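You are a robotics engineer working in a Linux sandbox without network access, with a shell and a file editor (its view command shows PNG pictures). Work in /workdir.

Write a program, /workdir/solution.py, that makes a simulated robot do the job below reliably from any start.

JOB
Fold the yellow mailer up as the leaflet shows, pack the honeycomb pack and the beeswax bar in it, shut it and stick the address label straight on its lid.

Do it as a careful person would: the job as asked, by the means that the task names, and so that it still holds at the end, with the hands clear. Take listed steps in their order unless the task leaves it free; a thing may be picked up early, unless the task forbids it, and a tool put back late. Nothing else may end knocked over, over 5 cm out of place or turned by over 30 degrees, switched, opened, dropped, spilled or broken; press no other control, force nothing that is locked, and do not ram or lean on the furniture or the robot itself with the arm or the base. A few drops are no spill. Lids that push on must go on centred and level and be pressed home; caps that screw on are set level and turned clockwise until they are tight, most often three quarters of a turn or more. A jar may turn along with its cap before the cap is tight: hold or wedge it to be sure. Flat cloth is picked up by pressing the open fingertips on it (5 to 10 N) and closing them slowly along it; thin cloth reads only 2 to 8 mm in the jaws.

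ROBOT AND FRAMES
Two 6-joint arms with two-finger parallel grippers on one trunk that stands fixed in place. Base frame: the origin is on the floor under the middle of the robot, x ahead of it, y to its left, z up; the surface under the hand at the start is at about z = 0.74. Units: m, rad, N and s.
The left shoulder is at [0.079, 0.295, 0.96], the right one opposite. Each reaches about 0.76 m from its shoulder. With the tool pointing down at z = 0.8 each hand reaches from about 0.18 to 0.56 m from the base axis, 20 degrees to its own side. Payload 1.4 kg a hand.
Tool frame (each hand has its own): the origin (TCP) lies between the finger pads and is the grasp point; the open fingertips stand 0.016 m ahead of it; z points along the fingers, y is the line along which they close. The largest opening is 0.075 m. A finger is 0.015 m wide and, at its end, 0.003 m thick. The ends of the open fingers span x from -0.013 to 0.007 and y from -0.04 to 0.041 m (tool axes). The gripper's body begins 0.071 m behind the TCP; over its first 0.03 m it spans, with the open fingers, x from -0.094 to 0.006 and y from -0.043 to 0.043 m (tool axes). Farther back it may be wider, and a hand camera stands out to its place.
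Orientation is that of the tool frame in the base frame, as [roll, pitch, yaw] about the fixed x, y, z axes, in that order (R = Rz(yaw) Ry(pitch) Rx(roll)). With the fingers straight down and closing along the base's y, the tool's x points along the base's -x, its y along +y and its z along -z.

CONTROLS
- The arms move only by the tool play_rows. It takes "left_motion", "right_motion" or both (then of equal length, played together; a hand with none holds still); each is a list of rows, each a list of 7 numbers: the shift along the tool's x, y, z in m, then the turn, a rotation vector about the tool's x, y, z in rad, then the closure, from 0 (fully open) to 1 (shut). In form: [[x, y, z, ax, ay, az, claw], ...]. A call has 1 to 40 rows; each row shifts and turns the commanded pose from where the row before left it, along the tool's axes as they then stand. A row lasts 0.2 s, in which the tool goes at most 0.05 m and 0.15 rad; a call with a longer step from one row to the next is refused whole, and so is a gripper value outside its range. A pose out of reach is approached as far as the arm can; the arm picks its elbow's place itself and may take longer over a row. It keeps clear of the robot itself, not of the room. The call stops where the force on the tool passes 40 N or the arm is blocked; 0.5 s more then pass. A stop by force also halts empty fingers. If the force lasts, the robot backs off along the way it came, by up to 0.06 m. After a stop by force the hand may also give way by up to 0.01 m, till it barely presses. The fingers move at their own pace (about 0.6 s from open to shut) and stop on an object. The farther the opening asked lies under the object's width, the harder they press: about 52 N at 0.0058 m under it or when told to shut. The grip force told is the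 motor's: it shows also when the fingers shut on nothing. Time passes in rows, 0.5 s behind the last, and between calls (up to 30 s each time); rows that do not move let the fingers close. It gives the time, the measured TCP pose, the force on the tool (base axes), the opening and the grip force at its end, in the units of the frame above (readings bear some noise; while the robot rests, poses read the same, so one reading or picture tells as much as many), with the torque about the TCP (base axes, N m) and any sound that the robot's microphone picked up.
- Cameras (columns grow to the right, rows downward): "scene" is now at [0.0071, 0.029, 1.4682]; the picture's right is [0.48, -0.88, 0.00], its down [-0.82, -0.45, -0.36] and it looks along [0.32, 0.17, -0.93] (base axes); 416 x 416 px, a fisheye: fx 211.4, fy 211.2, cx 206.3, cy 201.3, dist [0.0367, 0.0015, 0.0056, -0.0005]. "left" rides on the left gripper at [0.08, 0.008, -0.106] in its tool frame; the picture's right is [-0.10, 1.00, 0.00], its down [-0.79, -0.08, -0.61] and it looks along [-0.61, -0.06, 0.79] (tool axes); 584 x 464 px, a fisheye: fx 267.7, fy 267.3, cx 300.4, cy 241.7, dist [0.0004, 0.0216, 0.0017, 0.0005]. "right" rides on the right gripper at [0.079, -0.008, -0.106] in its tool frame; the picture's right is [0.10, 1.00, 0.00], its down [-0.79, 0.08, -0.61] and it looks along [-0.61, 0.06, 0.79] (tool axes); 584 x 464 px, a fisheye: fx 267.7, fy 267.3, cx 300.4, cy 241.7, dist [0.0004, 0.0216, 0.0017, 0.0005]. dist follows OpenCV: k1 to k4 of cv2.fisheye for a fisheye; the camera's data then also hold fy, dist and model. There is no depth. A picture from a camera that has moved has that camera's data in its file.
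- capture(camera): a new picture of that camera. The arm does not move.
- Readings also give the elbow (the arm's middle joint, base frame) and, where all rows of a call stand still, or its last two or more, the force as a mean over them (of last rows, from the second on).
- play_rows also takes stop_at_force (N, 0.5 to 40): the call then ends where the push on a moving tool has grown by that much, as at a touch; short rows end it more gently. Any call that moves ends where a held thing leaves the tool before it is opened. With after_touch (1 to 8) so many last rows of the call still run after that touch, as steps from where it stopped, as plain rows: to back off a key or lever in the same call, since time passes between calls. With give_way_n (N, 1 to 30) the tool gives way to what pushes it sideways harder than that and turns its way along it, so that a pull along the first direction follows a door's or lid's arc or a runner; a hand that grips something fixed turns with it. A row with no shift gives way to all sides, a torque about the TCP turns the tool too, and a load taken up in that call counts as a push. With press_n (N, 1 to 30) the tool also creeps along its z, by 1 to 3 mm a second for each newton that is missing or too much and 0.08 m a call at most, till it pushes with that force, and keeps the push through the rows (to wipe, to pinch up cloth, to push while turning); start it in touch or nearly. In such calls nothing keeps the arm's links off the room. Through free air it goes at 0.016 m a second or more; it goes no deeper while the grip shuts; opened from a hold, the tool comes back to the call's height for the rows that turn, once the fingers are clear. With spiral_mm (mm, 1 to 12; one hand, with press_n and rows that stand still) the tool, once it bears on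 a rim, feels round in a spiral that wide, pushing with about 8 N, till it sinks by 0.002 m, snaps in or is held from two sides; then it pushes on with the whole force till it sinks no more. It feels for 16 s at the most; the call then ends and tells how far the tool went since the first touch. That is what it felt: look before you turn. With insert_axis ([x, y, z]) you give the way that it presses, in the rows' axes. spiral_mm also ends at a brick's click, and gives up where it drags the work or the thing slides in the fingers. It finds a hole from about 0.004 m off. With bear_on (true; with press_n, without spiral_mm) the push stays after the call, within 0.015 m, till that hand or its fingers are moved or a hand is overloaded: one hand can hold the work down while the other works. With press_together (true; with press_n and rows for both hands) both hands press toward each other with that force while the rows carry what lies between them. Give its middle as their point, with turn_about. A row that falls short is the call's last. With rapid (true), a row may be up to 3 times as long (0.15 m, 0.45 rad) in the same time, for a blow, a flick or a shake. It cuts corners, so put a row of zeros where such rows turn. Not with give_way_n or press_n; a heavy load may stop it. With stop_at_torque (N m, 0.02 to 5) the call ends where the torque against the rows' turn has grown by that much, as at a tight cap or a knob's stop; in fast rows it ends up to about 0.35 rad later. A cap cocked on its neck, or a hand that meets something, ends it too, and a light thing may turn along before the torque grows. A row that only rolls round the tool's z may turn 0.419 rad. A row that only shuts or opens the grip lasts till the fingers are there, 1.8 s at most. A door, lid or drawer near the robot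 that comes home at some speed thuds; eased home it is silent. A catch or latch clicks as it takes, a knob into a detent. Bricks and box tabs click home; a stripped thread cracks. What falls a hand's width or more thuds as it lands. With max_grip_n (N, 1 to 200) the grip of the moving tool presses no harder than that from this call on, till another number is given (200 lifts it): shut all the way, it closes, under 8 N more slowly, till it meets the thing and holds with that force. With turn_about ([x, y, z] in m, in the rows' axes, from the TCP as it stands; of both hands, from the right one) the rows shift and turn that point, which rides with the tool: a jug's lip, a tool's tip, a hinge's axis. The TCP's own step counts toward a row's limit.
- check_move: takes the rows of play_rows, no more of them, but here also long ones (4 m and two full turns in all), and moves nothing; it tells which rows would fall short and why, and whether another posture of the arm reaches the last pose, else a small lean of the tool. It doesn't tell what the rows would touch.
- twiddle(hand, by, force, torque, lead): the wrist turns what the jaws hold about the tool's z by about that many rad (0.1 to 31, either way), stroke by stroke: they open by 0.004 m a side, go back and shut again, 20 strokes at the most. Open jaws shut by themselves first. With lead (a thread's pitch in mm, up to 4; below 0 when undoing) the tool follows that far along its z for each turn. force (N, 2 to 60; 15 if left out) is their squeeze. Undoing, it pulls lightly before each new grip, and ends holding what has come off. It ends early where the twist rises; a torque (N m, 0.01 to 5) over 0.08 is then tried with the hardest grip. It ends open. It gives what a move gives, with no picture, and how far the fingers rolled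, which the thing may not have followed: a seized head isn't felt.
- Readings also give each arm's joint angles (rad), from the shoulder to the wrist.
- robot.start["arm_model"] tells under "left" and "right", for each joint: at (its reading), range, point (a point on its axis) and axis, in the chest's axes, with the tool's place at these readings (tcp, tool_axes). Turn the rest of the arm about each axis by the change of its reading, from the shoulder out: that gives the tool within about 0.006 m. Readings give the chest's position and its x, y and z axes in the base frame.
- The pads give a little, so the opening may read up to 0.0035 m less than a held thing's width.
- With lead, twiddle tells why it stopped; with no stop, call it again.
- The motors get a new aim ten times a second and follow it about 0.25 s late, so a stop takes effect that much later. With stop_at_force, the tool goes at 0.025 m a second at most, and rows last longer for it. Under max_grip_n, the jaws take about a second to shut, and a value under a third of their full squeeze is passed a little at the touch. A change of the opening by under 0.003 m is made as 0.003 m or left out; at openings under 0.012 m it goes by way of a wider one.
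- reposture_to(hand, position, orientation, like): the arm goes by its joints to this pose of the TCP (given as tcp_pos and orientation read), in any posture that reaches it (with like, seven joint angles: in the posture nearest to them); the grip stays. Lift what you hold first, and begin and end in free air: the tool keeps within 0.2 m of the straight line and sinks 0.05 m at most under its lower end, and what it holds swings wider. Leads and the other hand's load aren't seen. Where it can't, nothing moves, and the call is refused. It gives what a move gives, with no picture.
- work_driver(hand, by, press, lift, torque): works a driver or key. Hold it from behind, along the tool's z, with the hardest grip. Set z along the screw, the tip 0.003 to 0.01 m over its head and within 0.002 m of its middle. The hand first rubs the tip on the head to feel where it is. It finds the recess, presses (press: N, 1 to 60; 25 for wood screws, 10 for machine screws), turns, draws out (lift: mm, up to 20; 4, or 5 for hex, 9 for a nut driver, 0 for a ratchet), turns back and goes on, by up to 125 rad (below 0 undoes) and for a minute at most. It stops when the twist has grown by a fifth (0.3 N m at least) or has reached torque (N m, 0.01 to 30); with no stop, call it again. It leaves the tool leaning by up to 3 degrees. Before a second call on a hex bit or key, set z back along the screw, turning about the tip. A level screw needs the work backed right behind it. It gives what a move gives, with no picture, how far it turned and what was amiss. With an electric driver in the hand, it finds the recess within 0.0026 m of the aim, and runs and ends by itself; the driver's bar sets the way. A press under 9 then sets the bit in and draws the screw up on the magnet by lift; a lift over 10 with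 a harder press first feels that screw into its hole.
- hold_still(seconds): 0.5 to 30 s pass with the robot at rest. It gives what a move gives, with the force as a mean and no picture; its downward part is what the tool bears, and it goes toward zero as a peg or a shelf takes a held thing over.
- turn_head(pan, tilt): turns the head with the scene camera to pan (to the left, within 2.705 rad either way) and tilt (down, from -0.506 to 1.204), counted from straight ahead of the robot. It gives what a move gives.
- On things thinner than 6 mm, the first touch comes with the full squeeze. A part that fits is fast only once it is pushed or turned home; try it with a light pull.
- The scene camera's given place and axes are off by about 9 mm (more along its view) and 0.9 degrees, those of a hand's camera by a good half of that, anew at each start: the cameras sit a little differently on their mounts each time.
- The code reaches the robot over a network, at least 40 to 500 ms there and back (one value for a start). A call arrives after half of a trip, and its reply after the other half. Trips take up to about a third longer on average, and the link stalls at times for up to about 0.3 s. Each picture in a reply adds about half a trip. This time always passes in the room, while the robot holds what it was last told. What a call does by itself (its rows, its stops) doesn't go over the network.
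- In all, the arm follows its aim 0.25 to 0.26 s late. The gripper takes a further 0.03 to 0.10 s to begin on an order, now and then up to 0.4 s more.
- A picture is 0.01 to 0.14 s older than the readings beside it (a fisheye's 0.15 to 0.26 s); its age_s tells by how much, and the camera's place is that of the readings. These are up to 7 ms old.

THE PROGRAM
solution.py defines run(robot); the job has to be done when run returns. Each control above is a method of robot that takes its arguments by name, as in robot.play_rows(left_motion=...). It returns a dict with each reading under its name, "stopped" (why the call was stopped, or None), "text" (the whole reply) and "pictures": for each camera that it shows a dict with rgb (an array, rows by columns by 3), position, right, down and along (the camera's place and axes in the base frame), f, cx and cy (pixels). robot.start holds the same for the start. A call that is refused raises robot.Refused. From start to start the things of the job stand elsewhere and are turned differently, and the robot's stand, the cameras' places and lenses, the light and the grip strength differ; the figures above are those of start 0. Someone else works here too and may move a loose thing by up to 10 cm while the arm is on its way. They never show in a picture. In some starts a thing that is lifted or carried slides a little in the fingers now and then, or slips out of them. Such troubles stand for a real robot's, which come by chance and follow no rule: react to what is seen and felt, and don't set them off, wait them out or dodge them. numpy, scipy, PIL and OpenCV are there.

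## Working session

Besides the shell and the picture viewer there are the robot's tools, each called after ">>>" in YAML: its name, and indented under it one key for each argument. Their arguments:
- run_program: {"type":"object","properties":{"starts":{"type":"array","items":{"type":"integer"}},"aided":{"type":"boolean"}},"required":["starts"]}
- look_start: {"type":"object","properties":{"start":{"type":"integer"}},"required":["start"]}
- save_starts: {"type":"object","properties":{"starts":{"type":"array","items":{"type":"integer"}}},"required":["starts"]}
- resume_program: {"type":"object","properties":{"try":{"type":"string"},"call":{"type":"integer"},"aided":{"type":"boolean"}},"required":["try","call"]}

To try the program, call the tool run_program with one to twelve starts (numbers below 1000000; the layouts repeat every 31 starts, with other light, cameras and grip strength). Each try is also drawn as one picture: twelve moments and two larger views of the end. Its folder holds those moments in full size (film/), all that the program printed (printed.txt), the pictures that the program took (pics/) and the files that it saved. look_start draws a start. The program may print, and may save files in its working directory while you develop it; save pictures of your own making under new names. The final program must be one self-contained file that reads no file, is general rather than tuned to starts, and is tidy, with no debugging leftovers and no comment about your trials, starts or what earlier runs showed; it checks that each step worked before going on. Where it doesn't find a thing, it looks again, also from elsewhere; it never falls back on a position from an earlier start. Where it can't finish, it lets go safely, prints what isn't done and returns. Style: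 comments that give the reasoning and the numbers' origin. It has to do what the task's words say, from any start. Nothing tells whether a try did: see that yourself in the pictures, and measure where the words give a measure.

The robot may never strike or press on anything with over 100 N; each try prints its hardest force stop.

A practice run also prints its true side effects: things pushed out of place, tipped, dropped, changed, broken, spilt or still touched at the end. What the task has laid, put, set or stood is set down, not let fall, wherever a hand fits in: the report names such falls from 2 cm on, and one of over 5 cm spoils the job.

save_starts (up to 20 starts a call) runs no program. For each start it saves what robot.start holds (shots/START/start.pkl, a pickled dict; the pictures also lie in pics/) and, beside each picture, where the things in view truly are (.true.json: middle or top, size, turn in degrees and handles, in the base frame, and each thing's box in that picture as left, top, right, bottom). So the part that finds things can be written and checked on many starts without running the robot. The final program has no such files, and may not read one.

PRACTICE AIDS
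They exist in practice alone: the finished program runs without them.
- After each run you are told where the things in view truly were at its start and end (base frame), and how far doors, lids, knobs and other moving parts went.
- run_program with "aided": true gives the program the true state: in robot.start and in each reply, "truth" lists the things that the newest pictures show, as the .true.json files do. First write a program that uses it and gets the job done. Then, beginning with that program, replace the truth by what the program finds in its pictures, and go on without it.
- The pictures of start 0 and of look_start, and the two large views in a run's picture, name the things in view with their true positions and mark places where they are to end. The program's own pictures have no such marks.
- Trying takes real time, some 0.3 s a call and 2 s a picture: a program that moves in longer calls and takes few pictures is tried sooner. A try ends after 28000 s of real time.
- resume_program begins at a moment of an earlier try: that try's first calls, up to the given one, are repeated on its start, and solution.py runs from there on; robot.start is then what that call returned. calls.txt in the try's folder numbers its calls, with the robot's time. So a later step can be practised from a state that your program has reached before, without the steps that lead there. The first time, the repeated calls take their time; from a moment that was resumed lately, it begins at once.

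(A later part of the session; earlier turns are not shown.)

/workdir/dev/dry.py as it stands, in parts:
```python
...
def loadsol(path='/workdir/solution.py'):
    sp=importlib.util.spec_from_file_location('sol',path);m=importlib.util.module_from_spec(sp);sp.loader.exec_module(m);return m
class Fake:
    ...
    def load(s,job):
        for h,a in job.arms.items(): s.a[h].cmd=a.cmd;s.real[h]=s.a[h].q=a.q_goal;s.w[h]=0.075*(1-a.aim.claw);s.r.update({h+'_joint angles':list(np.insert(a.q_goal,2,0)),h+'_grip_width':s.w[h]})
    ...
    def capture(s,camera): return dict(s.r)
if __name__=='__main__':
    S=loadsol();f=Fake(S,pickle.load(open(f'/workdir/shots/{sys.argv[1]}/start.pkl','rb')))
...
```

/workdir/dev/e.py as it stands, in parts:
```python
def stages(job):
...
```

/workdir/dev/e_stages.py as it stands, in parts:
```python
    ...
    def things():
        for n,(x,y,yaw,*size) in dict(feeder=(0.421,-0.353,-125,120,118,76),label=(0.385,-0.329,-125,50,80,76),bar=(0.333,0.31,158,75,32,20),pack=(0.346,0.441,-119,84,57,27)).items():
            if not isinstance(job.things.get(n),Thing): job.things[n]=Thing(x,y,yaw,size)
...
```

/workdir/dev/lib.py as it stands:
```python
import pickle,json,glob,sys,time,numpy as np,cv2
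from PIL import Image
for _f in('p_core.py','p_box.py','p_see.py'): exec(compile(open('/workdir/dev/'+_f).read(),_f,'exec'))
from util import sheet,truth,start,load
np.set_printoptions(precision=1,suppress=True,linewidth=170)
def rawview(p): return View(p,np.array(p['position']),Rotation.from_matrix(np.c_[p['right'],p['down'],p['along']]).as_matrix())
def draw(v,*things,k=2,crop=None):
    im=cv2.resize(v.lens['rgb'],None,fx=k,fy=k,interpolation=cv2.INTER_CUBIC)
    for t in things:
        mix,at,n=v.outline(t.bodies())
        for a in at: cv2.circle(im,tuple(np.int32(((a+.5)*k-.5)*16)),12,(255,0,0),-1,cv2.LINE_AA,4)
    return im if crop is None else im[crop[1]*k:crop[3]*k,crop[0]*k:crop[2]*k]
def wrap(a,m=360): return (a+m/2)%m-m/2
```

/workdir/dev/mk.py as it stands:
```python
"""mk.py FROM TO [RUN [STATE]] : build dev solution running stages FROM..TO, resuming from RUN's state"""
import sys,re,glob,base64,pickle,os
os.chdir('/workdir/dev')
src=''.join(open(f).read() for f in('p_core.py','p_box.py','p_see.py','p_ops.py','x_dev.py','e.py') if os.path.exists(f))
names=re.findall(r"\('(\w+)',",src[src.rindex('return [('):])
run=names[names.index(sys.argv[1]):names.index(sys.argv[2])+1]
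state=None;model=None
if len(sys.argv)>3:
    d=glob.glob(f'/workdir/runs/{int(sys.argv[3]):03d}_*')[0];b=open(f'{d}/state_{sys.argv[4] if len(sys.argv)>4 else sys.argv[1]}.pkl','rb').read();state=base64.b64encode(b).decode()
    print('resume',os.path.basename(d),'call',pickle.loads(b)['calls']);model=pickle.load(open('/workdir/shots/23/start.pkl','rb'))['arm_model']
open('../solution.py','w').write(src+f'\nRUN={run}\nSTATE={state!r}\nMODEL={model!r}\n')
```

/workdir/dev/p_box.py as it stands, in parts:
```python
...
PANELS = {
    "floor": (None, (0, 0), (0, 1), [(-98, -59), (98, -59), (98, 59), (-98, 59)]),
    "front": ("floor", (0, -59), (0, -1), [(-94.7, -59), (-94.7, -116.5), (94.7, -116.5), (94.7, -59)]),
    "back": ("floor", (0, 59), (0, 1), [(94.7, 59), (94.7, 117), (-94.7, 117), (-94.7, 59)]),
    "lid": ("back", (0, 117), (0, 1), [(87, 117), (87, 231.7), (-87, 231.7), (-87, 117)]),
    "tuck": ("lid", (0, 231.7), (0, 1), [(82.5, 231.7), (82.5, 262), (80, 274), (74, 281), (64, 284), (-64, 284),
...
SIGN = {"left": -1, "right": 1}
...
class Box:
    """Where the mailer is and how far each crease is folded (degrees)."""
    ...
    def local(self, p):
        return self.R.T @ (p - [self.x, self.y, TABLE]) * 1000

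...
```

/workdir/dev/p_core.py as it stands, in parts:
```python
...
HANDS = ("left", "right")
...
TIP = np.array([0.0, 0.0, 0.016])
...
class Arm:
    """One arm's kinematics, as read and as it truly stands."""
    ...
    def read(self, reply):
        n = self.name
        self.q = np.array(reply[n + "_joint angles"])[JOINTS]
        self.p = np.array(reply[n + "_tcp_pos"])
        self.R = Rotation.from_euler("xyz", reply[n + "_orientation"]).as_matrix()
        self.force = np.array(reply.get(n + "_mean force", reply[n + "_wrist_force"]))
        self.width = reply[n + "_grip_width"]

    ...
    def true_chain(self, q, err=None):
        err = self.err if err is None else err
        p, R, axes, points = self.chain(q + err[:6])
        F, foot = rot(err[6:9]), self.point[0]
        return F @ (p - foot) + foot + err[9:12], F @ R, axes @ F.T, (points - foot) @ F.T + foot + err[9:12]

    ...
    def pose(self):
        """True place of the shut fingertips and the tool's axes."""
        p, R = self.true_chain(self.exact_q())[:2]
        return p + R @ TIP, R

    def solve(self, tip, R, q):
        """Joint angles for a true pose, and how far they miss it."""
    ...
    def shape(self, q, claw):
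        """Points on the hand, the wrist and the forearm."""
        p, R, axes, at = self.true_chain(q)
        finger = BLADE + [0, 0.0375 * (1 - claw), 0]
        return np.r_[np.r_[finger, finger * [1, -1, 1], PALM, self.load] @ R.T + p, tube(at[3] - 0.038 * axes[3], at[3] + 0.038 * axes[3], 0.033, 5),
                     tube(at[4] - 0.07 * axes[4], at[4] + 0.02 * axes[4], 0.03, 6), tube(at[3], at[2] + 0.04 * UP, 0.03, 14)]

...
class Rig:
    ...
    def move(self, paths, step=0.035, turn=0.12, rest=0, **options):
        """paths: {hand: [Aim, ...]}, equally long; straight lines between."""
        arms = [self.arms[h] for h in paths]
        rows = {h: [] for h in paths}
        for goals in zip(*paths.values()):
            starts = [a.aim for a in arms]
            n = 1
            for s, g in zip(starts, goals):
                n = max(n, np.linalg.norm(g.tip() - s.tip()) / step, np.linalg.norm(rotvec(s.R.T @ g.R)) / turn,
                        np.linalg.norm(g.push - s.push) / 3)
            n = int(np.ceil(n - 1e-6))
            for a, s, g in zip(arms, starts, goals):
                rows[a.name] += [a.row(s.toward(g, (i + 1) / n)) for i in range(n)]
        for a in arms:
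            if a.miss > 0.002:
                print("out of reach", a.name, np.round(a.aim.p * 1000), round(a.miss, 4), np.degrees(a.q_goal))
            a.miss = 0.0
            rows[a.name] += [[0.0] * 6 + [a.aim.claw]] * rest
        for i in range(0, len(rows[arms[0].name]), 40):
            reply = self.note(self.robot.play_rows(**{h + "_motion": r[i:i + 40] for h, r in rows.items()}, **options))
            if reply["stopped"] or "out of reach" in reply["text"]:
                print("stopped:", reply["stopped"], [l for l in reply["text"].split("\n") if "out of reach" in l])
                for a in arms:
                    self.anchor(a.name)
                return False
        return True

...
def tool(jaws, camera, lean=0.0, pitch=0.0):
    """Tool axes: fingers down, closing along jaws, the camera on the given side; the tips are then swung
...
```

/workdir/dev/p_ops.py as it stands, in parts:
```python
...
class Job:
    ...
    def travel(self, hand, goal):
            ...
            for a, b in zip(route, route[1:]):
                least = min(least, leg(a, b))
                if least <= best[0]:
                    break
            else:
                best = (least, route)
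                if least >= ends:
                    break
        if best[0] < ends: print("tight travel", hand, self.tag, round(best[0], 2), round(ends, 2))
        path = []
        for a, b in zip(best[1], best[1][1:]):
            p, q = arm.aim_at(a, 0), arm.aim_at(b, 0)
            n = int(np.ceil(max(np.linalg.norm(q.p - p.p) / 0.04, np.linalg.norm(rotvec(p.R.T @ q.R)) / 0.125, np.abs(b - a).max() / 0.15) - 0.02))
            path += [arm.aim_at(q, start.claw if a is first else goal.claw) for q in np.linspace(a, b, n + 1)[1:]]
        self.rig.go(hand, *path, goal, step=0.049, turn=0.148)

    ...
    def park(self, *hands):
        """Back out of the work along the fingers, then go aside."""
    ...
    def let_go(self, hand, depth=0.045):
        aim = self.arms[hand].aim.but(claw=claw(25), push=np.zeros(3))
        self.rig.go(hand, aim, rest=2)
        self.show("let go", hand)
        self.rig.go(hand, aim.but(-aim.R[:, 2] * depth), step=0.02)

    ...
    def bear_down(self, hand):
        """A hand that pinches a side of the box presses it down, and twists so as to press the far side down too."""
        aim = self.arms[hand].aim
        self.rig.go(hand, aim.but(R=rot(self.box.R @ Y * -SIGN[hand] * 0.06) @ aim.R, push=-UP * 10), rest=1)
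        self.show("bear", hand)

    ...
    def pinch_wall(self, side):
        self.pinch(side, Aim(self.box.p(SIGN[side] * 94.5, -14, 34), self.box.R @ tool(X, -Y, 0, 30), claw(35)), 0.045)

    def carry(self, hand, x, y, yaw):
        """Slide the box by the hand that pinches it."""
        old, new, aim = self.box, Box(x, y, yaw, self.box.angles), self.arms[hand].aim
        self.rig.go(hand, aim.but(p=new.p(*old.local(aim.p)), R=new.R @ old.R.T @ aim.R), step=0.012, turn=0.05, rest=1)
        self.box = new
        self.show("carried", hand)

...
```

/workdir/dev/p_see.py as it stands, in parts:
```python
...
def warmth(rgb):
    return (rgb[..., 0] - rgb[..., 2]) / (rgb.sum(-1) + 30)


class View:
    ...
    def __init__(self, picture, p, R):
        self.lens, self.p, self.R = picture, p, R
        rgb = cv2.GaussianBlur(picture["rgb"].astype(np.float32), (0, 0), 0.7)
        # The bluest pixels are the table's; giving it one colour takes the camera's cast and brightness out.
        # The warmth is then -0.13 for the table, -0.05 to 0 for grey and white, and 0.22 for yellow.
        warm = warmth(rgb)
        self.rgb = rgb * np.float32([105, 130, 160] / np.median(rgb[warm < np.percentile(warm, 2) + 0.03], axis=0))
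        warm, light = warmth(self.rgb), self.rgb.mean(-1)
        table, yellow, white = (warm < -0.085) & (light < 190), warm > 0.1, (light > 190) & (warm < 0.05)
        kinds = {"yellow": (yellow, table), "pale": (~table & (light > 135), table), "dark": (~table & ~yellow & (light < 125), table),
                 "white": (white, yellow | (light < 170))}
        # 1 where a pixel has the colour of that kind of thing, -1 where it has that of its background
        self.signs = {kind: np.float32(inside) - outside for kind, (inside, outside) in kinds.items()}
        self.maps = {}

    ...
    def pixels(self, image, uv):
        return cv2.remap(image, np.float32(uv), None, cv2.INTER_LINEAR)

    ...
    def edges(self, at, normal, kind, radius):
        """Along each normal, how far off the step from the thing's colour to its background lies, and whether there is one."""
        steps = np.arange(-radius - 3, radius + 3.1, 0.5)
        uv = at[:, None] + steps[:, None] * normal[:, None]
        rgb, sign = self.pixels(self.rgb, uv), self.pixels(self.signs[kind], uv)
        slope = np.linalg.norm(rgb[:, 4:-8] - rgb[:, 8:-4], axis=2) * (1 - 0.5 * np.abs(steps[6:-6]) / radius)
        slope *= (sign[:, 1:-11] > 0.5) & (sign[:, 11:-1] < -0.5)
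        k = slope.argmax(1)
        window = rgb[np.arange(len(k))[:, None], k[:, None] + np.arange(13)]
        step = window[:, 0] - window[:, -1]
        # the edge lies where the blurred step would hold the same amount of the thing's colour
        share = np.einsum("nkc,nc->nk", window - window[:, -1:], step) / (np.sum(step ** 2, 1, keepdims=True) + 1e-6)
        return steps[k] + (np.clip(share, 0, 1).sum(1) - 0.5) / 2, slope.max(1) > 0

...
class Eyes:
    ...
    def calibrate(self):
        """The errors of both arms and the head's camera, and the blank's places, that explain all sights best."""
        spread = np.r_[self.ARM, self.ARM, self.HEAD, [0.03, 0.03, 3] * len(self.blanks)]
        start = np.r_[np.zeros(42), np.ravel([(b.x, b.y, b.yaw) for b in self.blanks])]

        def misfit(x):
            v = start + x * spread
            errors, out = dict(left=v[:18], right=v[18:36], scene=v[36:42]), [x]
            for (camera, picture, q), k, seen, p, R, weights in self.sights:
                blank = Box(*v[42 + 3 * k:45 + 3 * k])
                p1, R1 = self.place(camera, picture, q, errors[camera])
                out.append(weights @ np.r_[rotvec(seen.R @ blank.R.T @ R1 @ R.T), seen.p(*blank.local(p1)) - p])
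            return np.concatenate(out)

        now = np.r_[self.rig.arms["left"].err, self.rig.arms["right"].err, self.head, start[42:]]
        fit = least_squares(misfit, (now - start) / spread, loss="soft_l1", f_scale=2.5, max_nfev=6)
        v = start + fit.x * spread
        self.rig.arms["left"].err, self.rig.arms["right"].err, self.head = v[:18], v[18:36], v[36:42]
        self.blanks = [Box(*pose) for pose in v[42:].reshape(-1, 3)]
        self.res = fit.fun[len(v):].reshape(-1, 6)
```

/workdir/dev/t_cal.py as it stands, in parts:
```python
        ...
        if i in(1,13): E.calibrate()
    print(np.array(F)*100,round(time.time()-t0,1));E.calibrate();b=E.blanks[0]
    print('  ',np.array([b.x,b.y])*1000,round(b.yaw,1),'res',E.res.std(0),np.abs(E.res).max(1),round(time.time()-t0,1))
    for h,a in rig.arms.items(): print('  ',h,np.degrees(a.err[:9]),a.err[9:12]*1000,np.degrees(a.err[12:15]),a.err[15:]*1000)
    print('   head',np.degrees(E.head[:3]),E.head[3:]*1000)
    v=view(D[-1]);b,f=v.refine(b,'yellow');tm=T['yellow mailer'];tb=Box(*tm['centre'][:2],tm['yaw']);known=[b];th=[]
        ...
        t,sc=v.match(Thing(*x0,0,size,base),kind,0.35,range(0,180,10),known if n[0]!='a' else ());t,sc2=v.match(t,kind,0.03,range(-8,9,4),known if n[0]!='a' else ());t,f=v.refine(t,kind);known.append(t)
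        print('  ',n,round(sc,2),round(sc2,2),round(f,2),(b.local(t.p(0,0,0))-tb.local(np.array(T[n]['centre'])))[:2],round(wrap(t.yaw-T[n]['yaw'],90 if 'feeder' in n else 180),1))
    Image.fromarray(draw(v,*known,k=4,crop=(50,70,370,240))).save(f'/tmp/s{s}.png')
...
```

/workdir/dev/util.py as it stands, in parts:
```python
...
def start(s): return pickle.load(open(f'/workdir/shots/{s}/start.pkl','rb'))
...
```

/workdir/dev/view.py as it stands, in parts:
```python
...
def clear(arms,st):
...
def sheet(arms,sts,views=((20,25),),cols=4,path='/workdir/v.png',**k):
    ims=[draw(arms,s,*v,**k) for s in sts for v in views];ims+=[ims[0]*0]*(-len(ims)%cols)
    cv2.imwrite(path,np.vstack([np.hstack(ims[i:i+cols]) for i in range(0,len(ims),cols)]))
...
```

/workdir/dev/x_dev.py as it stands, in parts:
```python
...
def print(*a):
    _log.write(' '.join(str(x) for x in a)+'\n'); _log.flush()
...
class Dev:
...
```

View /workdir/v.png

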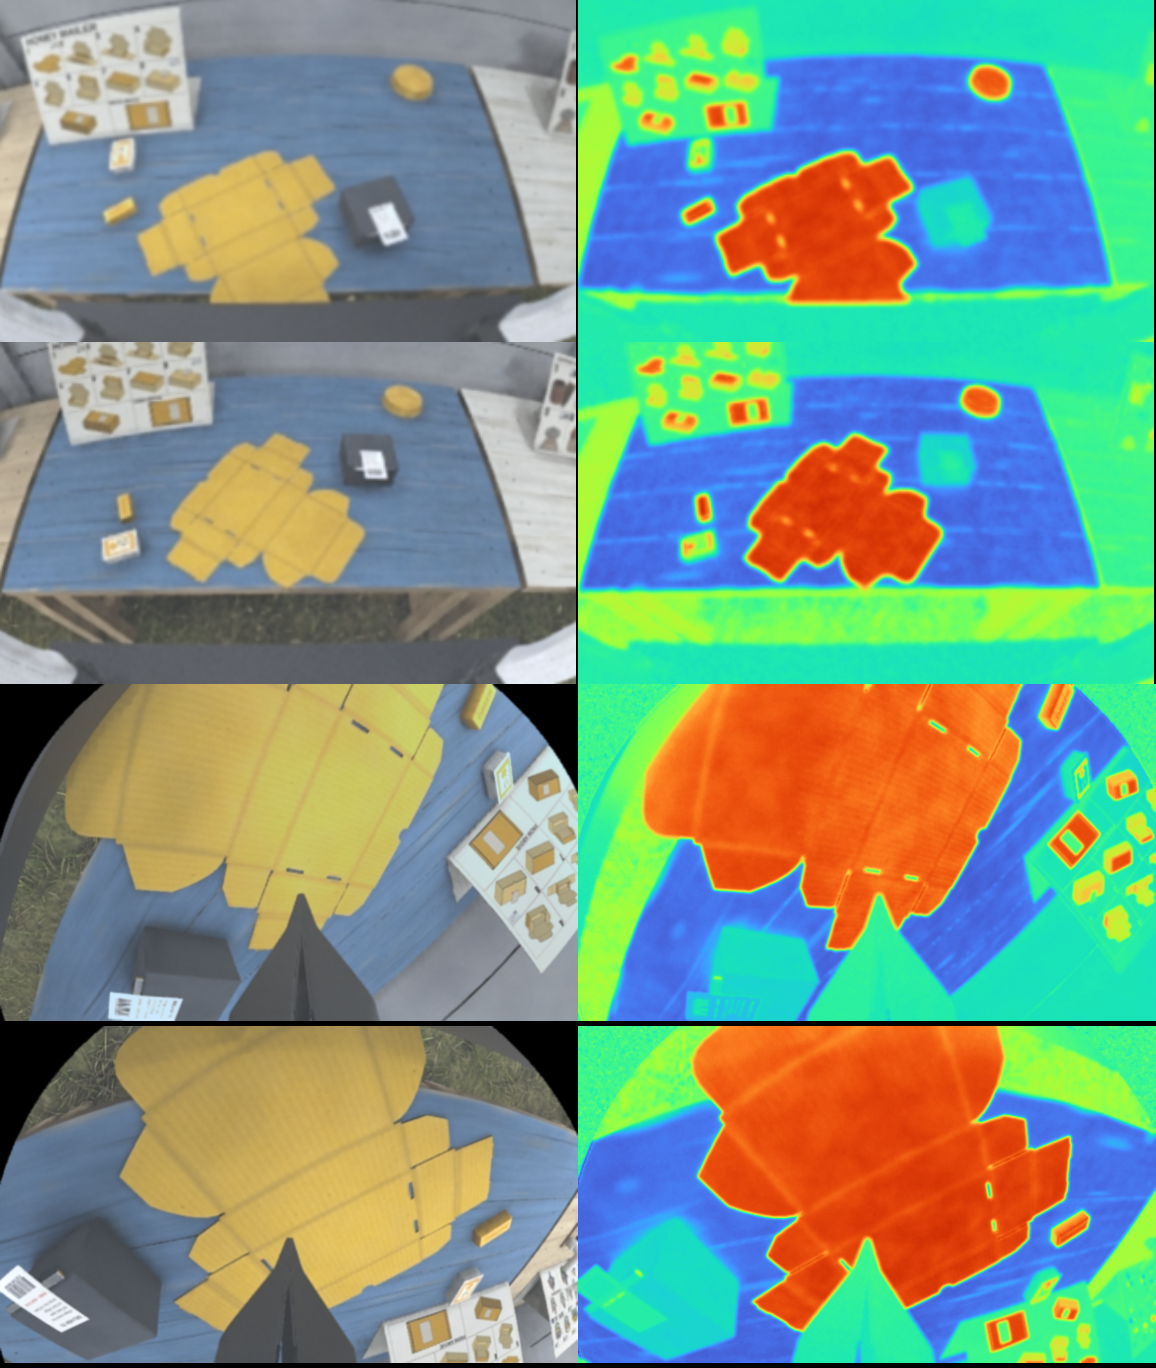

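```bash
cd /workdir/dev; python3 -c "
from lib import *
sheet([f'/tmp/s{s}.png' for s in(8,3)],1,'/workdir/v.png')"
```

```text
(no output)
```

View /workdir/v.png

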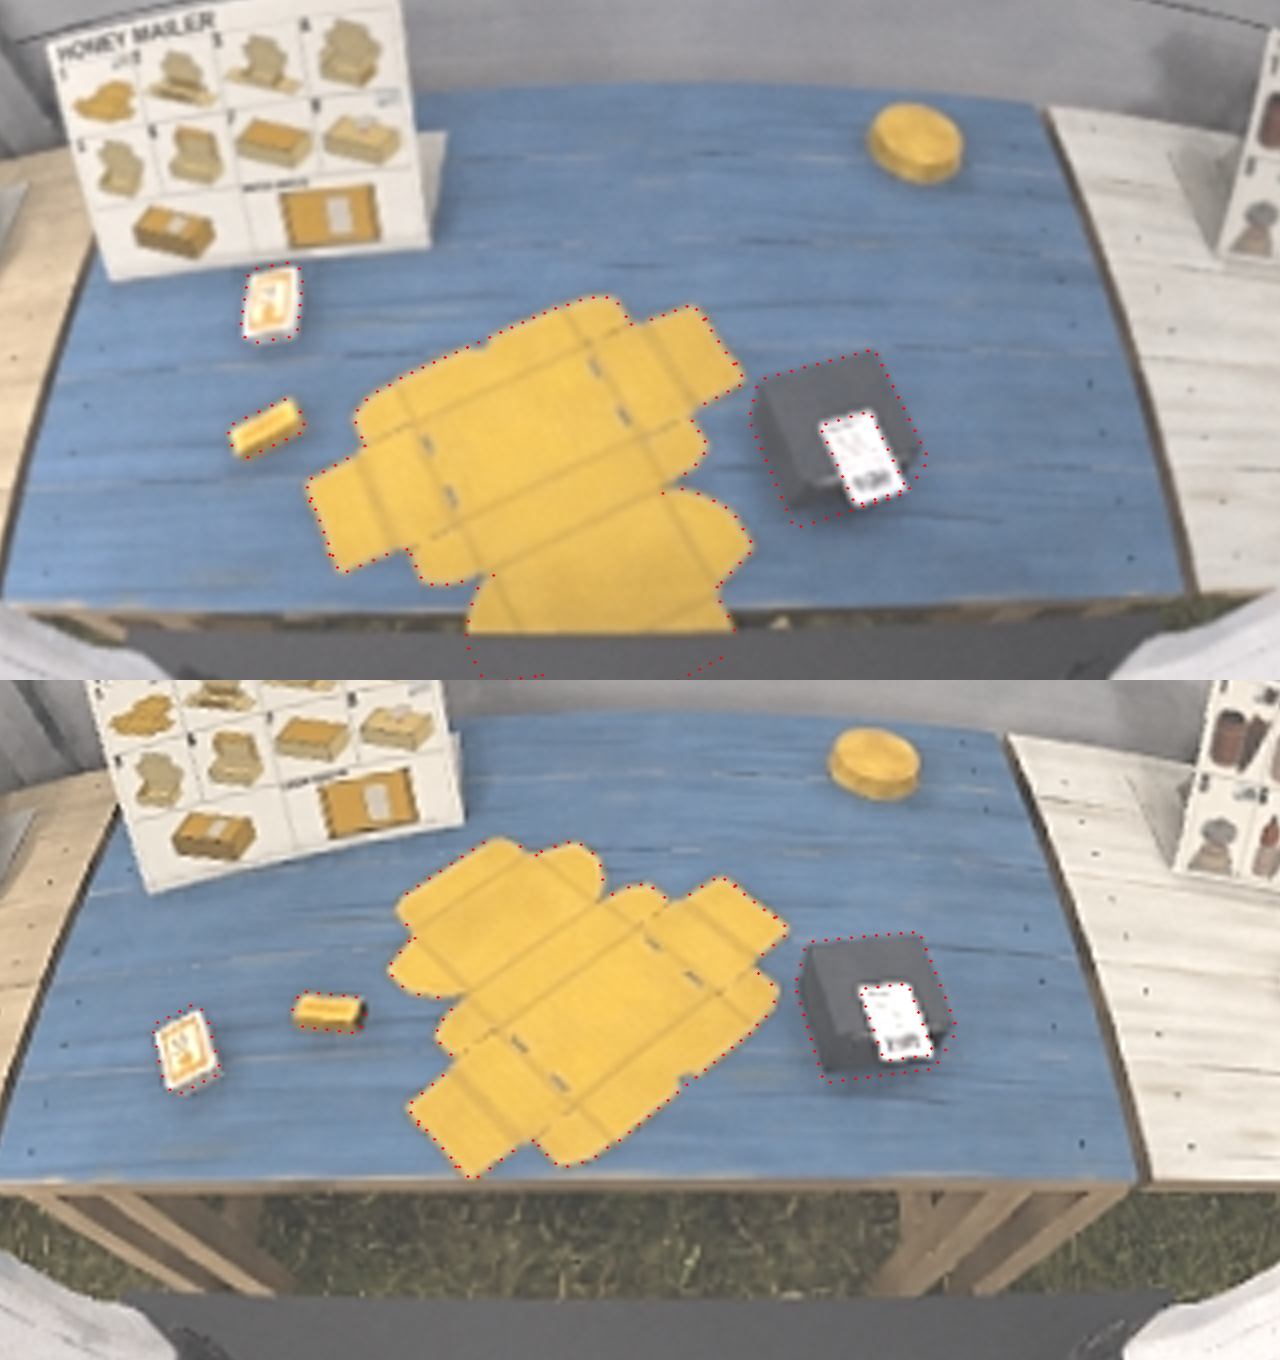

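```bash
cd /workdir/dev; python3 - <<'EOF'
s=open('p_see.py').read()
a=s.index('        self.rgb = rgb * np');b=s.index('        self.maps = {}')
s=s[:a]+'''        rgb *= [105, 130, 160] / np.median(rgb[warm < np.percentile(warm, 2) + 0.03], axis=0)
        self.warm, self.light = warm, light = warmth(rgb), rgb.mean(-1)
        table, yellow, white = (warm < -0.085) & (light < 190), warm > 0.1, (light > 190) & (warm < 0.05)
        kinds = {"yellow": (yellow, table), "pale": (~table & (light > 105), table), "dark": (~table & ~yellow & (light < 125), table),
                 "white": (white, light < 175)}
        # 1 where a pixel has the colour of that kind of thing, -1 where it has that of its background
        self.signs = {kind: np.float32(inside) - outside for kind, (inside, outside) in kinds.items()}
'''+s[b:]
a=s.index('        rgb, sign = self.pixels');b=s.index('        return steps[k] +')
s=s[:a]+'''        # shade and shadows change the warmth little; only the white label is better told by its brightness
        value, sign = self.pixels(self.light if kind == "white" else self.warm, uv), self.pixels(self.signs[kind], uv)
        slope = (value[:, 4:-8] - value[:, 8:-4]) * (1 - 0.5 * np.abs(steps[6:-6]) / radius)
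        slope *= (sign[:, 1:-11] > 0.5) & (sign[:, 11:-1] < -0.5)
        k = slope.argmax(1)
        window = value[np.arange(len(k))[:, None], k[:, None] + np.arange(13)]
        # the edge lies where a sharp step would hold the same amount of the thing's colour
        share = (window - window[:, -1:]) / np.maximum(window[:, :1] - window[:, -1:], 1e-6)
'''+s[b:]
open('p_see.py','w').write(s)
s=open('t_cal.py').read()
s=s.replace("        print('  ',n,","        if n in T: print('  ',n,").replace("print(np.array(F)*100,round(time.time()-t0,1));","print(np.mean(F));")
open('t_cal.py','w').write(s)
EOF
python3 t_cal.py
```

```text
8 blank [396.9  99.8] 117.7 0.59 0.7 [0.393, 0.112, 0.741] 117.0 0.4
0.5137978472150819
   [400.6 112.2] 116.3 res [0.7 0.5 0.7 0.5 0.5 0.5] [0.6 0.9 0.7 0.8 0.8 1.2 0.9 1.2 1.1 2.2 0.4 0.8 0.9 0.5 1.  0.6 1.3 0.7 0.8 0.8 1.1 0.9 0.7 1.  0.5] 8.7
   left [-0.1  0.3  0.3 -3.  -1.9  0.   0.1 -0.7  0. ] [-1.6  2.4 -1.2] [ 0.2 -0.2  0.1] [-2.7 -2.2  4.5]
   right [-0.9 -0.7  0.9 -1.  -3.1  0.4 -0.5 -0.5 -0.4] [ 1.5 -3.8 -3.2] [-0.4 -0.  -0.1] [0.6 4.6 1.3]
   head [ 0.1 -0.6  1.1] [-4.6 -0.   2.6]
   beeswax bar 0.59 0.6 1.0 [-0.5  2.9] -3.0
   honeycomb pack 0.59 0.62 0.76 [ 1.  -4.8] 2.5
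   label feeder 0.71 0.76 0.75 [2.7 4.1] -1.5
   address label 0.83 0.85 1.0 [0.6 1.5] 0.0
3 blank [514.4  19.4] 312.8 0.55 0.86 [0.495, 0.037, 0.741] -47.0 0.5
0.6434171892279613
   [494.2  42.3] 313.1 res [0.6 0.5 1.1 0.7 1.  0.6] [0.5 0.4 1.9 0.7 1.4 1.  2.  0.9 1.6 1.2 1.3 2.  1.5 1.3 1.3 1.7 1.9 1.4 1.3 1.5 2.5 0.8 1.2 1.4 0.6] 8.5
   left [-0.1  0.5  0.1  0.5  0.2 -3.5  0.4 -0.3  0.1] [ 1.1 -0.6 -1.2] [-0.  -0.2  0.2] [-6.6 -2.   7.7]
   right [-0.5  0.7  0.  -0.9 -3.1 -1.8 -0.4 -0.1 -0.2] [ 0.1 -0.6 -1.1] [-0.1  0.1 -0.1] [-2.6 -0.3  3.3]
   head [-0.7 -1.1 -0. ] [-4.7  5.2  0.6]
   beeswax bar 0.62 0.64 1.0 [-3.  -0.5] 0.9
   honeycomb pack 0.66 0.82 1.0 [-2.7  2.3] 0.2
   label feeder 0.74 0.75 0.98 [6.2 4.3] -1.8
   address label 0.83 0.84 1.0 [ 4.8 -0.2] 0.7
14 blank [545.5  91.8] 147.4 0.55 0.88 [0.536, 0.094, 0.741] 147.0 0.5
0.6864209909413653
   [535.9  92. ] 146.6 res [1.8 0.7 1.  1.1 0.9 0.8] [1.2 1.2 1.1 1.  0.8 1.  1.4 1.9 1.1 0.9 2.2 1.  1.  3.3 3.8 2.9 2.8 4.2 3.  3.1 2.9 3.1 3.4 3.5 3.4 1.2] 12.4
   left [-0.   0.5  0.3 -1.  -1.6 -1.9  0.1 -0.4  0. ] [ 0.2  1.  -0.1] [0.2 0.  0.1] [ 3.7  1.4 -1.4]
   right [ 0.1 -0.5 -0.1  0.8  1.  -2.1 -0.5  0.   0. ] [ 0.2 -0.9  0.7] [-0.1  0.5 -0.1] [ 5.6 -0.6 -4.8]
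   head [-0.4 -0.1  0. ] [0.2 1.6 2.6]
   beeswax bar 0.59 0.61 1.0 [-0.2 -0.4] -2.2
   honeycomb pack 0.81 0.84 1.0 [-0.9 -1.8] -2.3
   address label 0.82 0.82 1.0 [1.5 0.3] 0.4
```

```bash
cd /workdir/dev; python3 - <<'EOF'
s=open('p_see.py').read()
a=s.index('        now = np.r_');b=s.index('        self.rig.arms["left"].err, self.rig')
s=s[:a]+'''        # the problem is nearly linear, so one Jacobian serves; reweighting keeps a bad sight from pulling
        x = (np.r_[self.rig.arms["left"].err, self.rig.arms["right"].err, self.head, start[42:]] - start) / spread
        off = misfit(x)
        J = np.transpose([(misfit(x + dx) - off) / 0.01 for dx in np.eye(len(x)) * 0.01])
        for turn in range(8):
            weight = np.r_[np.ones(len(x)), np.repeat(1 / (1 + np.mean(off[len(x):].reshape(-1, 6) ** 2, 1) * (turn > 1) / 4), 6)]
            x = x - np.linalg.solve(J.T @ (J * weight[:, None]), J.T @ (off * weight))
            off = misfit(x)
        v = start + x * spread
'''+s[b:]
s=s.replace("fit.fun[len(v):]","off[len(v):]").replace('''        self.res =''','''        self.cov = np.linalg.inv(J.T @ J) * np.outer(spread, spread)
        self.res =''')
open('p_see.py','w').write(s)
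s=open('t_cal.py').read()
s=s.replace("    print('   head'","""    def tips():
        o=[]
        for h,a in rig.arms.items():
            for y,pitch,lean in((0.2,0,10),(0.05,30,0),(-0.05,30,-20)):
                e=a.err;a.err=e*0;q=a.solve(np.array([0.4,-SIGN[h]*y,0.75]),tool(Y_,-X_,lean,pitch),a.q_home)[0];a.err=e
                p,R=a.true_chain(q)[:2];o.append(E.blanks[0].local(p+R@TIP))
        return np.array(o)
    X_,Y_=np.eye(3)[:2];full=tips();al=E.sights;keep=(E.head,E.blanks,{h:a.err for h,a in rig.arms.items()})
    for part in(al[::2],al[1::2],al[::4]):
        E.sights=part;E.calibrate();print('   part',np.abs(tips()-full).max(0))
    E.head,E.blanks,er=keep;E.sights=al
    for h,a in rig.arms.items(): a.err=er[h]
    print('   full',(full-np.round(full/50)*50).ravel())
    print('   head'""")
open('t_cal.py','w').write(s)
EOF
python3 t_cal.py | grep -v "bar\|pack\|label"; sed -i 's/self.light if kind == "white" else self.warm/self.light if kind == "white" else self.lin/; s/        table, yellow, white = /        self.lin = (rgb[...,0]+rgb[...,1])\/2-rgb[...,2]\n        table, yellow, white = /' p_see.py;  python3 t_cal.py | grep -v "left\|right"
```

```text
8 blank [396.9  99.8] 117.7 0.59 0.7 [0.393, 0.112, 0.741] 117.0 0.7
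0.513849331179318
   [400.6 112.4] 116.4 res [0.7 0.5 0.7 0.5 0.5 0.5] [0.6 0.9 0.7 0.8 0.8 1.2 0.8 1.2 1.2 2.1 0.4 0.8 0.8 0.4 1.  0.6 1.3 0.7 0.8 0.8 1.1 1.  0.7 1.  0.5] 6.1
   left [-0.1  0.3  0.3 -3.  -1.9  0.1  0.1 -0.7  0.1] [-1.7  2.5 -1.4] [ 0.2 -0.2  0.1] [-2.8 -2.2  4.4]
   right [-0.8 -0.7  0.9 -1.  -3.1  0.4 -0.5 -0.4 -0.4] [ 1.6 -3.6 -3. ] [-0.4 -0.  -0.1] [0.6 4.6 1.4]
   part [1.1 1.5 2.3]
   part [0.6 1.2 0.7]
   part [1.7 3.1 2.3]
   full [ 20.2   6.3   7.2 -14.6 -22.8  12.2  -2.8  22.8  15.4  16.3 -13.4  12.2   0.1  21.9   8.4 -12.  -23.3   4.5]
   head [ 0.1 -0.7  1. ] [-4.6 -0.1  2.5]
3 blank [514.4  19.4] 312.8 0.55 0.86 [0.495, 0.037, 0.741] -47.0 0.5
0.6616266117127092
   [494.4  42.4] 313.0 res [0.5 0.5 1.  0.5 0.8 0.4] [0.5 0.4 1.9 0.5 0.7 1.4 1.1 1.8 0.9 1.6 1.2 1.3 2.  1.2 0.9 0.9 1.1 1.2 0.9 0.7 2.  1.  0.4 1.2 1.  0.5] 5.3
   left [-0.1  0.5  0.1  0.5  0.2 -3.5  0.4 -0.3  0. ] [ 1.5 -0.5 -1.4] [-0.  -0.2  0.3] [-6.7 -2.   7.6]
   right [-0.5  0.   0.3 -0.5 -3.4 -1.6 -0.7 -0.5 -0.2] [-0.4 -0.6 -3.1] [-0.   0.3 -0.1] [-4.1 -0.2  6.7]
   part [1.4 2.  3.2]
   part [1.1 1.3 1.2]
   part [0.7 1.7 3.9]
   full [ 14.9  -8.3   7.8  24.4  -8.5   4.7  -2.   23.7   1.9  11.3  17.5   9.7   1.2  16.4   4.4 -20.3 -16.8   0.2]
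   head [-0.7 -1.2 -0.2] [-4.2  5.3  2.2]
14 blank [545.5  91.8] 147.4 0.55 0.88 [0.536, 0.094, 0.741] 147.0 0.4
0.6864134417371252
   [534.9  90.7] 146.5 res [0.6 0.4 0.9 0.5 0.6 0.6] [0.3 1.  1.1 1.2 0.7 0.7 1.4 1.8 1.1 0.8 2.  0.9 0.8 0.4 1.4 1.  0.7 0.7 1.1 1.6 2.1 0.7 1.2 0.9 0.6 0.3] 5.2
   left [-0.1  0.7  0.5 -1.4 -1.7 -2.   0.1 -0.6  0. ] [-0.7 -0.7  1.5] [0.3 0.  0.1] [ 3.9  1.7 -1.2]
   right [ 0.  -0.2  0.4  0.5  1.3 -2.3 -0.4  0.1  0. ] [1.2 0.6 0.4] [-0.2  0.4 -0.1] [ 6.5 -1.  -9.6]
   part [0.8 0.7 0.8]
   part [0.3 1.1 0.7]
   part [0.9 2.3 4.7]
   full [ 21.7 -13.6   7.9  -9.3  11.3   8.2 -13.5  -5.5   8.6   0.3  23.8   8.8 -19.7  -1.6   8.5 -15.3  13.1  10.5]
   head [-0.5 -0.1  0.6] [-0.4  2.3  2.4]
8 blank [397.   99.9] 117.7 0.59 0.7 [0.393, 0.112, 0.741] 117.0 0.4
0.5142884781579175
   [400.6 112.6] 116.4 res [0.7 0.5 0.7 0.5 0.5 0.5] [0.6 0.9 0.8 0.7 0.9 1.2 0.8 1.2 1.2 2.  0.4 0.9 0.9 0.4 1.  0.6 1.3 0.7 0.8 0.8 1.1 1.  0.7 0.8 0.5] 5.1
   part [1.2 1.6 2.3]
   part [0.7 1.2 0.7]
   part [1.7 3.2 2.3]
   full [ 20.2   6.3   7.1 -14.6 -22.9  12.   -2.7  22.7  15.2  16.2 -13.3  11.9  -0.   22.    8.2 -12.1 -23.3   4.4]
   head [ 0.1 -0.7  1. ] [-4.6 -0.   2. ]
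   beeswax bar 0.59 0.6 1.0 [-0.1  2.2] -3.3
   honeycomb pack 0.59 0.62 0.76 [ 0.8 -7.7] 0.4
   label feeder 0.71 0.76 0.74 [2.6 4.4] -1.0
   address label 0.83 0.84 1.0 [0.3 1.7] 0.1
3 blank [514.5  19.4] 312.8 0.55 0.87 [0.495, 0.037, 0.741] -47.0 0.4
0.6618841537399791
   [494.4  42.5] 313.0 res [0.5 0.5 1.  0.5 0.8 0.4] [0.6 0.4 1.8 0.6 0.7 1.4 1.  1.7 0.9 1.7 1.1 1.1 2.1 1.1 0.9 0.9 1.1 1.2 0.9 0.8 2.1 1.1 0.4 1.3 1.  0.5] 5.1
   part [1.4 2.  3.2]
   part [1.1 1.3 1.2]
   part [0.9 1.8 3.9]
   full [ 14.9  -8.4   7.6  24.5  -8.6   4.5  -1.8  23.7   1.7  11.3  17.4   9.7   1.2  16.3   4.4 -20.3 -16.8   0.2]
   head [-0.7 -1.2 -0.2] [-4.2  5.4  1.7]
   beeswax bar 0.62 0.64 1.0 [-2.3 -0.5] 0.6
   honeycomb pack 0.68 0.82 1.0 [-2.8  1.8] 1.5
   label feeder 0.75 0.76 0.95 [4.3 2. ] -0.5
   address label 0.84 0.84 1.0 [ 4.3 -0.4] 0.8
14 blank [545.6  91.8] 147.3 0.55 0.88 [0.536, 0.094, 0.741] 147.0 0.4
0.6858017004751429
   [534.9  90.7] 146.5 res [0.6 0.4 1.  0.6 0.6 0.6] [0.3 1.2 1.  1.2 0.8 0.8 1.4 1.9 1.2 0.9 2.1 0.9 0.9 0.5 1.3 1.1 0.7 0.8 1.2 1.6 2.  0.7 1.2 0.9 0.5 0.3] 6.0
   part [0.8 0.8 0.8]
   part [0.4 1.1 0.7]
   part [0.7 2.3 4.6]
   full [ 21.7 -13.6   7.7  -9.3  11.3   7.9 -13.5  -5.5   8.3   0.2  23.7   8.6 -19.8  -1.6   8.3 -15.3  13.1  10.3]
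   head [-0.5 -0.1  0.6] [-0.4  2.3  1.9]
   beeswax bar 0.59 0.61 1.0 [-0.3 -1.7] -1.0
   honeycomb pack 0.81 0.83 0.81 [-2.  -1.9] -4.1
   address label 0.82 0.82 1.0 [1.8 0.4] -0.0
```

```bash
cd /workdir/dev; sed -i 's/else self.lin,/else self.warm,/; /self.lin = /d' p_see.py; cp e_stages.py e.py; python3 mk.py init close; python3 dry.py 23 2>&1 | tail -32 | cut -c1-150; cat > /tmp/foot.py <<'EOF'
import sys;sys.path.insert(0,'/workdir/dev')
from lib import *
R=pickle.load(open('/tmp/dry/rec.pkl','rb'));st=start(23);A={h:Arm(h,st) for h in HANDS}
for h in A: A[h].err=R['err'][h]
ims=[]
for tags in(('rbe','cf','front','lfe','lbe','lc','rfe','rc','raise'),('lr','rr'),('rw','lw','tuck','close')):
    im=np.full((520,800,3),255,np.uint8);px=lambda P:np.int32(np.c_[400+P[:,0],300-P[:,1]])
    for zmax,col in((88,(150,150,255)),(40,(255,80,80))):
        for r in R['rec']:
            if r['tag'] in tags:
                b=Box(*r['box'])
                for h in A:
                    P=(A[h].shape(r['q'][h],1-r['w'][h]/.075)-b.p(0,0,0))@b.R*1000;P=P[P[:,2]<zmax]
                    for p in px(P)[::2]: cv2.circle(im,tuple(p),2,col,-1)
    for n,p in PANELS.items(): cv2.polylines(im,[px(np.array(p[3]))],True,(0,0,0))
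    for x in range(-350,351,50): cv2.line(im,(400+x,0),(400+x,520),(200,200,200));cv2.putText(im,str(x),(385+x,515),0,.4,(0,0,0))
    for y in range(-200,300,50): cv2.line(im,(0,300-y),(800,300-y),(200,200,200));cv2.putText(im,str(y),(0,300-y),0,.4,(0,0,0))
    ims.append(im)
sheet(ims,2,'/workdir/v.png',0.85)
EOF
python3 /tmp/foot.py
```

```text
init : 
drag : 
rbe : r.right back ear 0@75
cf : r.right back ear 0@105
front : r.right back ear 6@147, l.front 0@162
lfe : r.right back ear 6@178, l.left front ear 0@204, l.front 0@219
lbe : l.left back ear 0@270
lc : 
swap : 
rfe : l.left back ear 6@309, r.right front ear 0@322, r.front 0@337
rc : l.left back ear 6@348
raise : l.left back ear 0@384, r.right back ear 0@396, r.right front ear 7@412
lr : r.right front ear 7@413, r.right back ear 0@413, l.left front ear 0@441, l.left back ear 0@448
shift : r.right front ear 7@466, r.right back ear 0@466, l.left front ear 0@469, l.left outer 0@469, l.left top 0@469, l.left inner 0@469
rr : l.left front ear 0@487, l.left outer 0@487, l.left top 0@487, l.left inner 0@487, r.right front ear 0@517, hh 24@514, r.right back ear 0@524
go : l.left outer 6@542, l.left top 7@545, l.left inner 7@542
pack : l.right inner 8@579, l.left inner 7@610
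rw : l.lid 0@627, l.tuck 0@627, l.left wing 2@627, r.right wing 0@638, r.lid 0@646, r.tuck 0@646
lw : r.right wing 2@664, r.lid 0@664, r.tuck 0@664, l.left wing 0@669, l.lid 0@677, l.tuck 0@677
tuck : r.right outer 3@699, r.right top 0@699, r.right inner 3@699, r.right front ear 8@699, l.tuck 0@706
close : r.right front ear 8@726, r.right outer 3@726, r.right top 0@726, r.right inner 3@726, l.tuck 0@735, r.lid 4@758, r.right wing 5@758
time 509 calls 224
```

View /workdir/v.png

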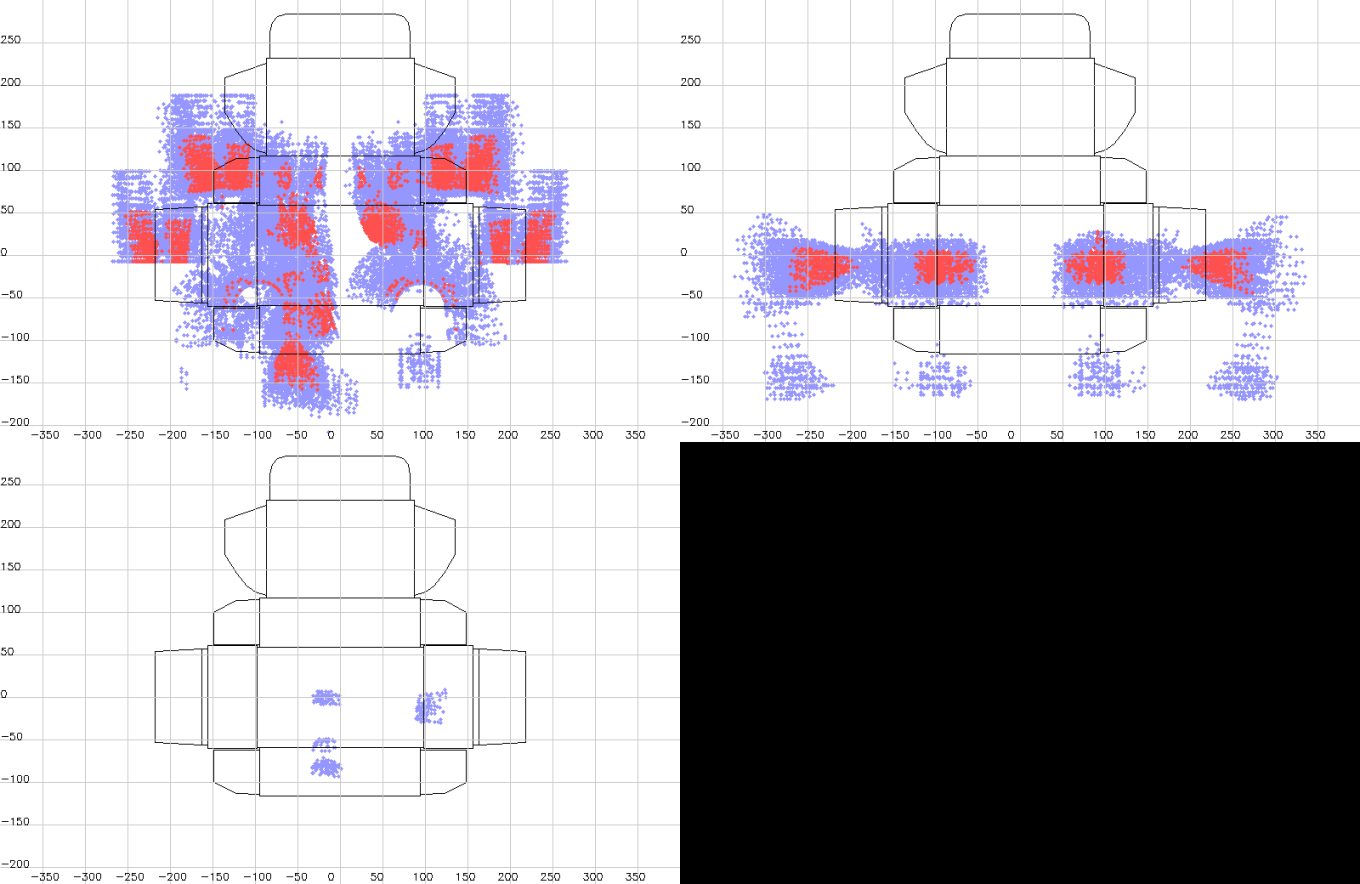

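```bash
cd /workdir/dev; cat > t_reach.py <<'EOF'
import sys,time;sys.argv=sys.argv
from dry import *
import multiprocessing as mp
def one(pose):
    os.makedirs(f'/tmp/dry/{os.getpid()}',exist_ok=True);os.chdir(f'/tmp/dry/{os.getpid()}')
    S=loadsol();f=Fake(S,pickle.load(open('/workdir/shots/23/start.pkl','rb')));job=S.Job(f);S.Dev.job=job;out=[]
    S.print=lambda *a:out.append((job.tag,)+a)
    job.box=S.Box(*pose);job.park();st=dict(S.stages(job));job.things.clear();t0=time.time()
    for n in 'rbe cf front lfe lbe lc swap rfe rc raise lr shift rr'.split():
        job.tag=n
        try:
            if n=='shift': job.pinch_wall('left'); job.let_go('right'); job.park('right'); job.carry('left',pose[0],pose[1]+0.06,pose[2]); job.bear_down('left')
            else: st[n]()
        except Exception as e: out.append((n,'EXC',repr(e)[:40]))
    o=[]
    for l in out:
        if l[1]=='pitch': o.append(f'{l[0]}:p{l[3]}')
        elif l[1]=='tight': o.append(f'{l[0]}:TIGHT{l[2][0]}{l[4]}')
        elif l[1]=='tight travel': o.append(f'{l[0]}:tt{l[2][0]}{l[4]}')
        elif l[1]=='out of reach': o.append(f'{l[0]}:OUT{l[2][0]}{l[4]*1000:.0f}')
        elif l[1]=='EXC': o.append(str(l))
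    return pose,' '.join(dict.fromkeys(o)),round(time.time()-t0)
if __name__=='__main__':
    with mp.Pool(2) as p:
        for r in p.imap(one,eval(sys.argv[1])): print(*r,flush=True)
EOF
OMP_NUM_THREADS=1 python3 t_reach.py "[(.395,0.01,-90),(.395,.1,-90),(.395,.18,-90),(.395,.18,-105),(.395,.18,-75),(.36,.18,-90),(.36,.1,-90),(.44,0,-90),(.44,.1,-90),(.42,.14,-90),(.42,-.08,-90),(.36,0,-90)]"
```

```text
(0.395, 0.01, -90) rbe:p10 rbe:p0 front:p18 lbe:p10 lbe:p0 lc:p0 rc:p0 18
(0.395, 0.1, -90) rbe:p16 rbe:p3 front:p18 lbe:p10 lbe:p0 lc:p0 rc:p0 24
(0.395, 0.18, -90) rbe:p31 rbe:p15 front:p18 lbe:p10 lbe:p0 lc:p0 rfe:OUTr10 rfe:OUTr15 rc:p0 16
(0.395, 0.18, -105) rbe:p25 rbe:p0 front:p18 lbe:p10 lbe:p0 lc:p0 rfe:TIGHTr-9 rfe:OUTr164 rfe:OUTr163 rfe:OUTr38 rfe:OUTr286 rfe:OUTr281 rfe:OUTr306 rc:p0 rc:ttr-13.37 rc:OUTr260 rc:OUTr242 rc:OUTr200 rc:OUTr148 rc:OUTr141 raise:ttr-12.72 raise:OUTr363 raise:ttr-12.2 raise:OUTr338 raise:OUTr329 raise:OUTr321 raise:OUTr303 raise:OUTr314 raise:ttr-12.25 raise:ttr-12.19 raise:OUTr328 raise:OUTr318 raise:OUTr309 raise:OUTr274 shift:OUTr270 shift:OUTr284 shift:ttr-12.26 shift:OUTr363 rr:ttr-12.19 rr:OUTr339 rr:OUTr332 rr:OUTr354 rr:OUTr398 rr:OUTr393 rr:OUTr296 rr:OUTr290 rr:OUTr289 rr:OUTr287 rr:OUTr288 rr:OUTr338 rr:OUTr335 rr:OUTr340 26
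(0.395, 0.18, -75) rbe:p37 rbe:p27 cf:TIGHTr-9 cf:OUTr109 cf:OUTr114 cf:OUTr115 cf:OUTr28 cf:OUTr113 cf:OUTr117 front:p18 front:OUTr76 lbe:p10 lbe:p0 lc:p0 rfe:OUTr18 rfe:OUTr19 rfe:OUTr4 rfe:OUTr10 rc:p3 rc:OUTr320 rc:OUTr263 rc:OUTr223 rc:OUTr188 rc:OUTr180 raise:TIGHTr-9 raise:ttr-11.98 raise:OUTr363 raise:ttr-12.2 raise:OUTr317 raise:OUTr78 19
(0.36, 0.18, -90) rbe:p25 rbe:p9 front:TIGHTl-9 front:p18 front:OUTl18 front:OUTl8 lbe:p10 lbe:p0 lc:p0 rc:p0 17
(0.36, 0.1, -90) rbe:p10 rbe:p0 front:TIGHTl0.37 front:p18 lbe:p10 lbe:p0 lc:p0 rc:p0 21
(0.44, 0, -90) rbe:p10 rbe:p6 front:p18 lbe:p10 lbe:p6 lc:p0 rc:p0 18
(0.44, 0.1, -90) rbe:p25 rbe:p15 front:p18 lbe:p10 lbe:p3 lc:p0 rc:p0 20
(0.42, 0.14, -90) rbe:p28 rbe:p15 front:p18 lbe:p10 lbe:p0 lc:p0 rc:p0 15
(0.42, -0.08, -90) rbe:p10 rbe:p0 front:p18 lbe:p16 lbe:p9 lc:p0 rc:p0 22
(0.36, 0, -90) rbe:p10 rbe:p0 front:TIGHTl0.43 front:p45 lbe:p10 lbe:p0 lc:p0 rc:p0 11
```

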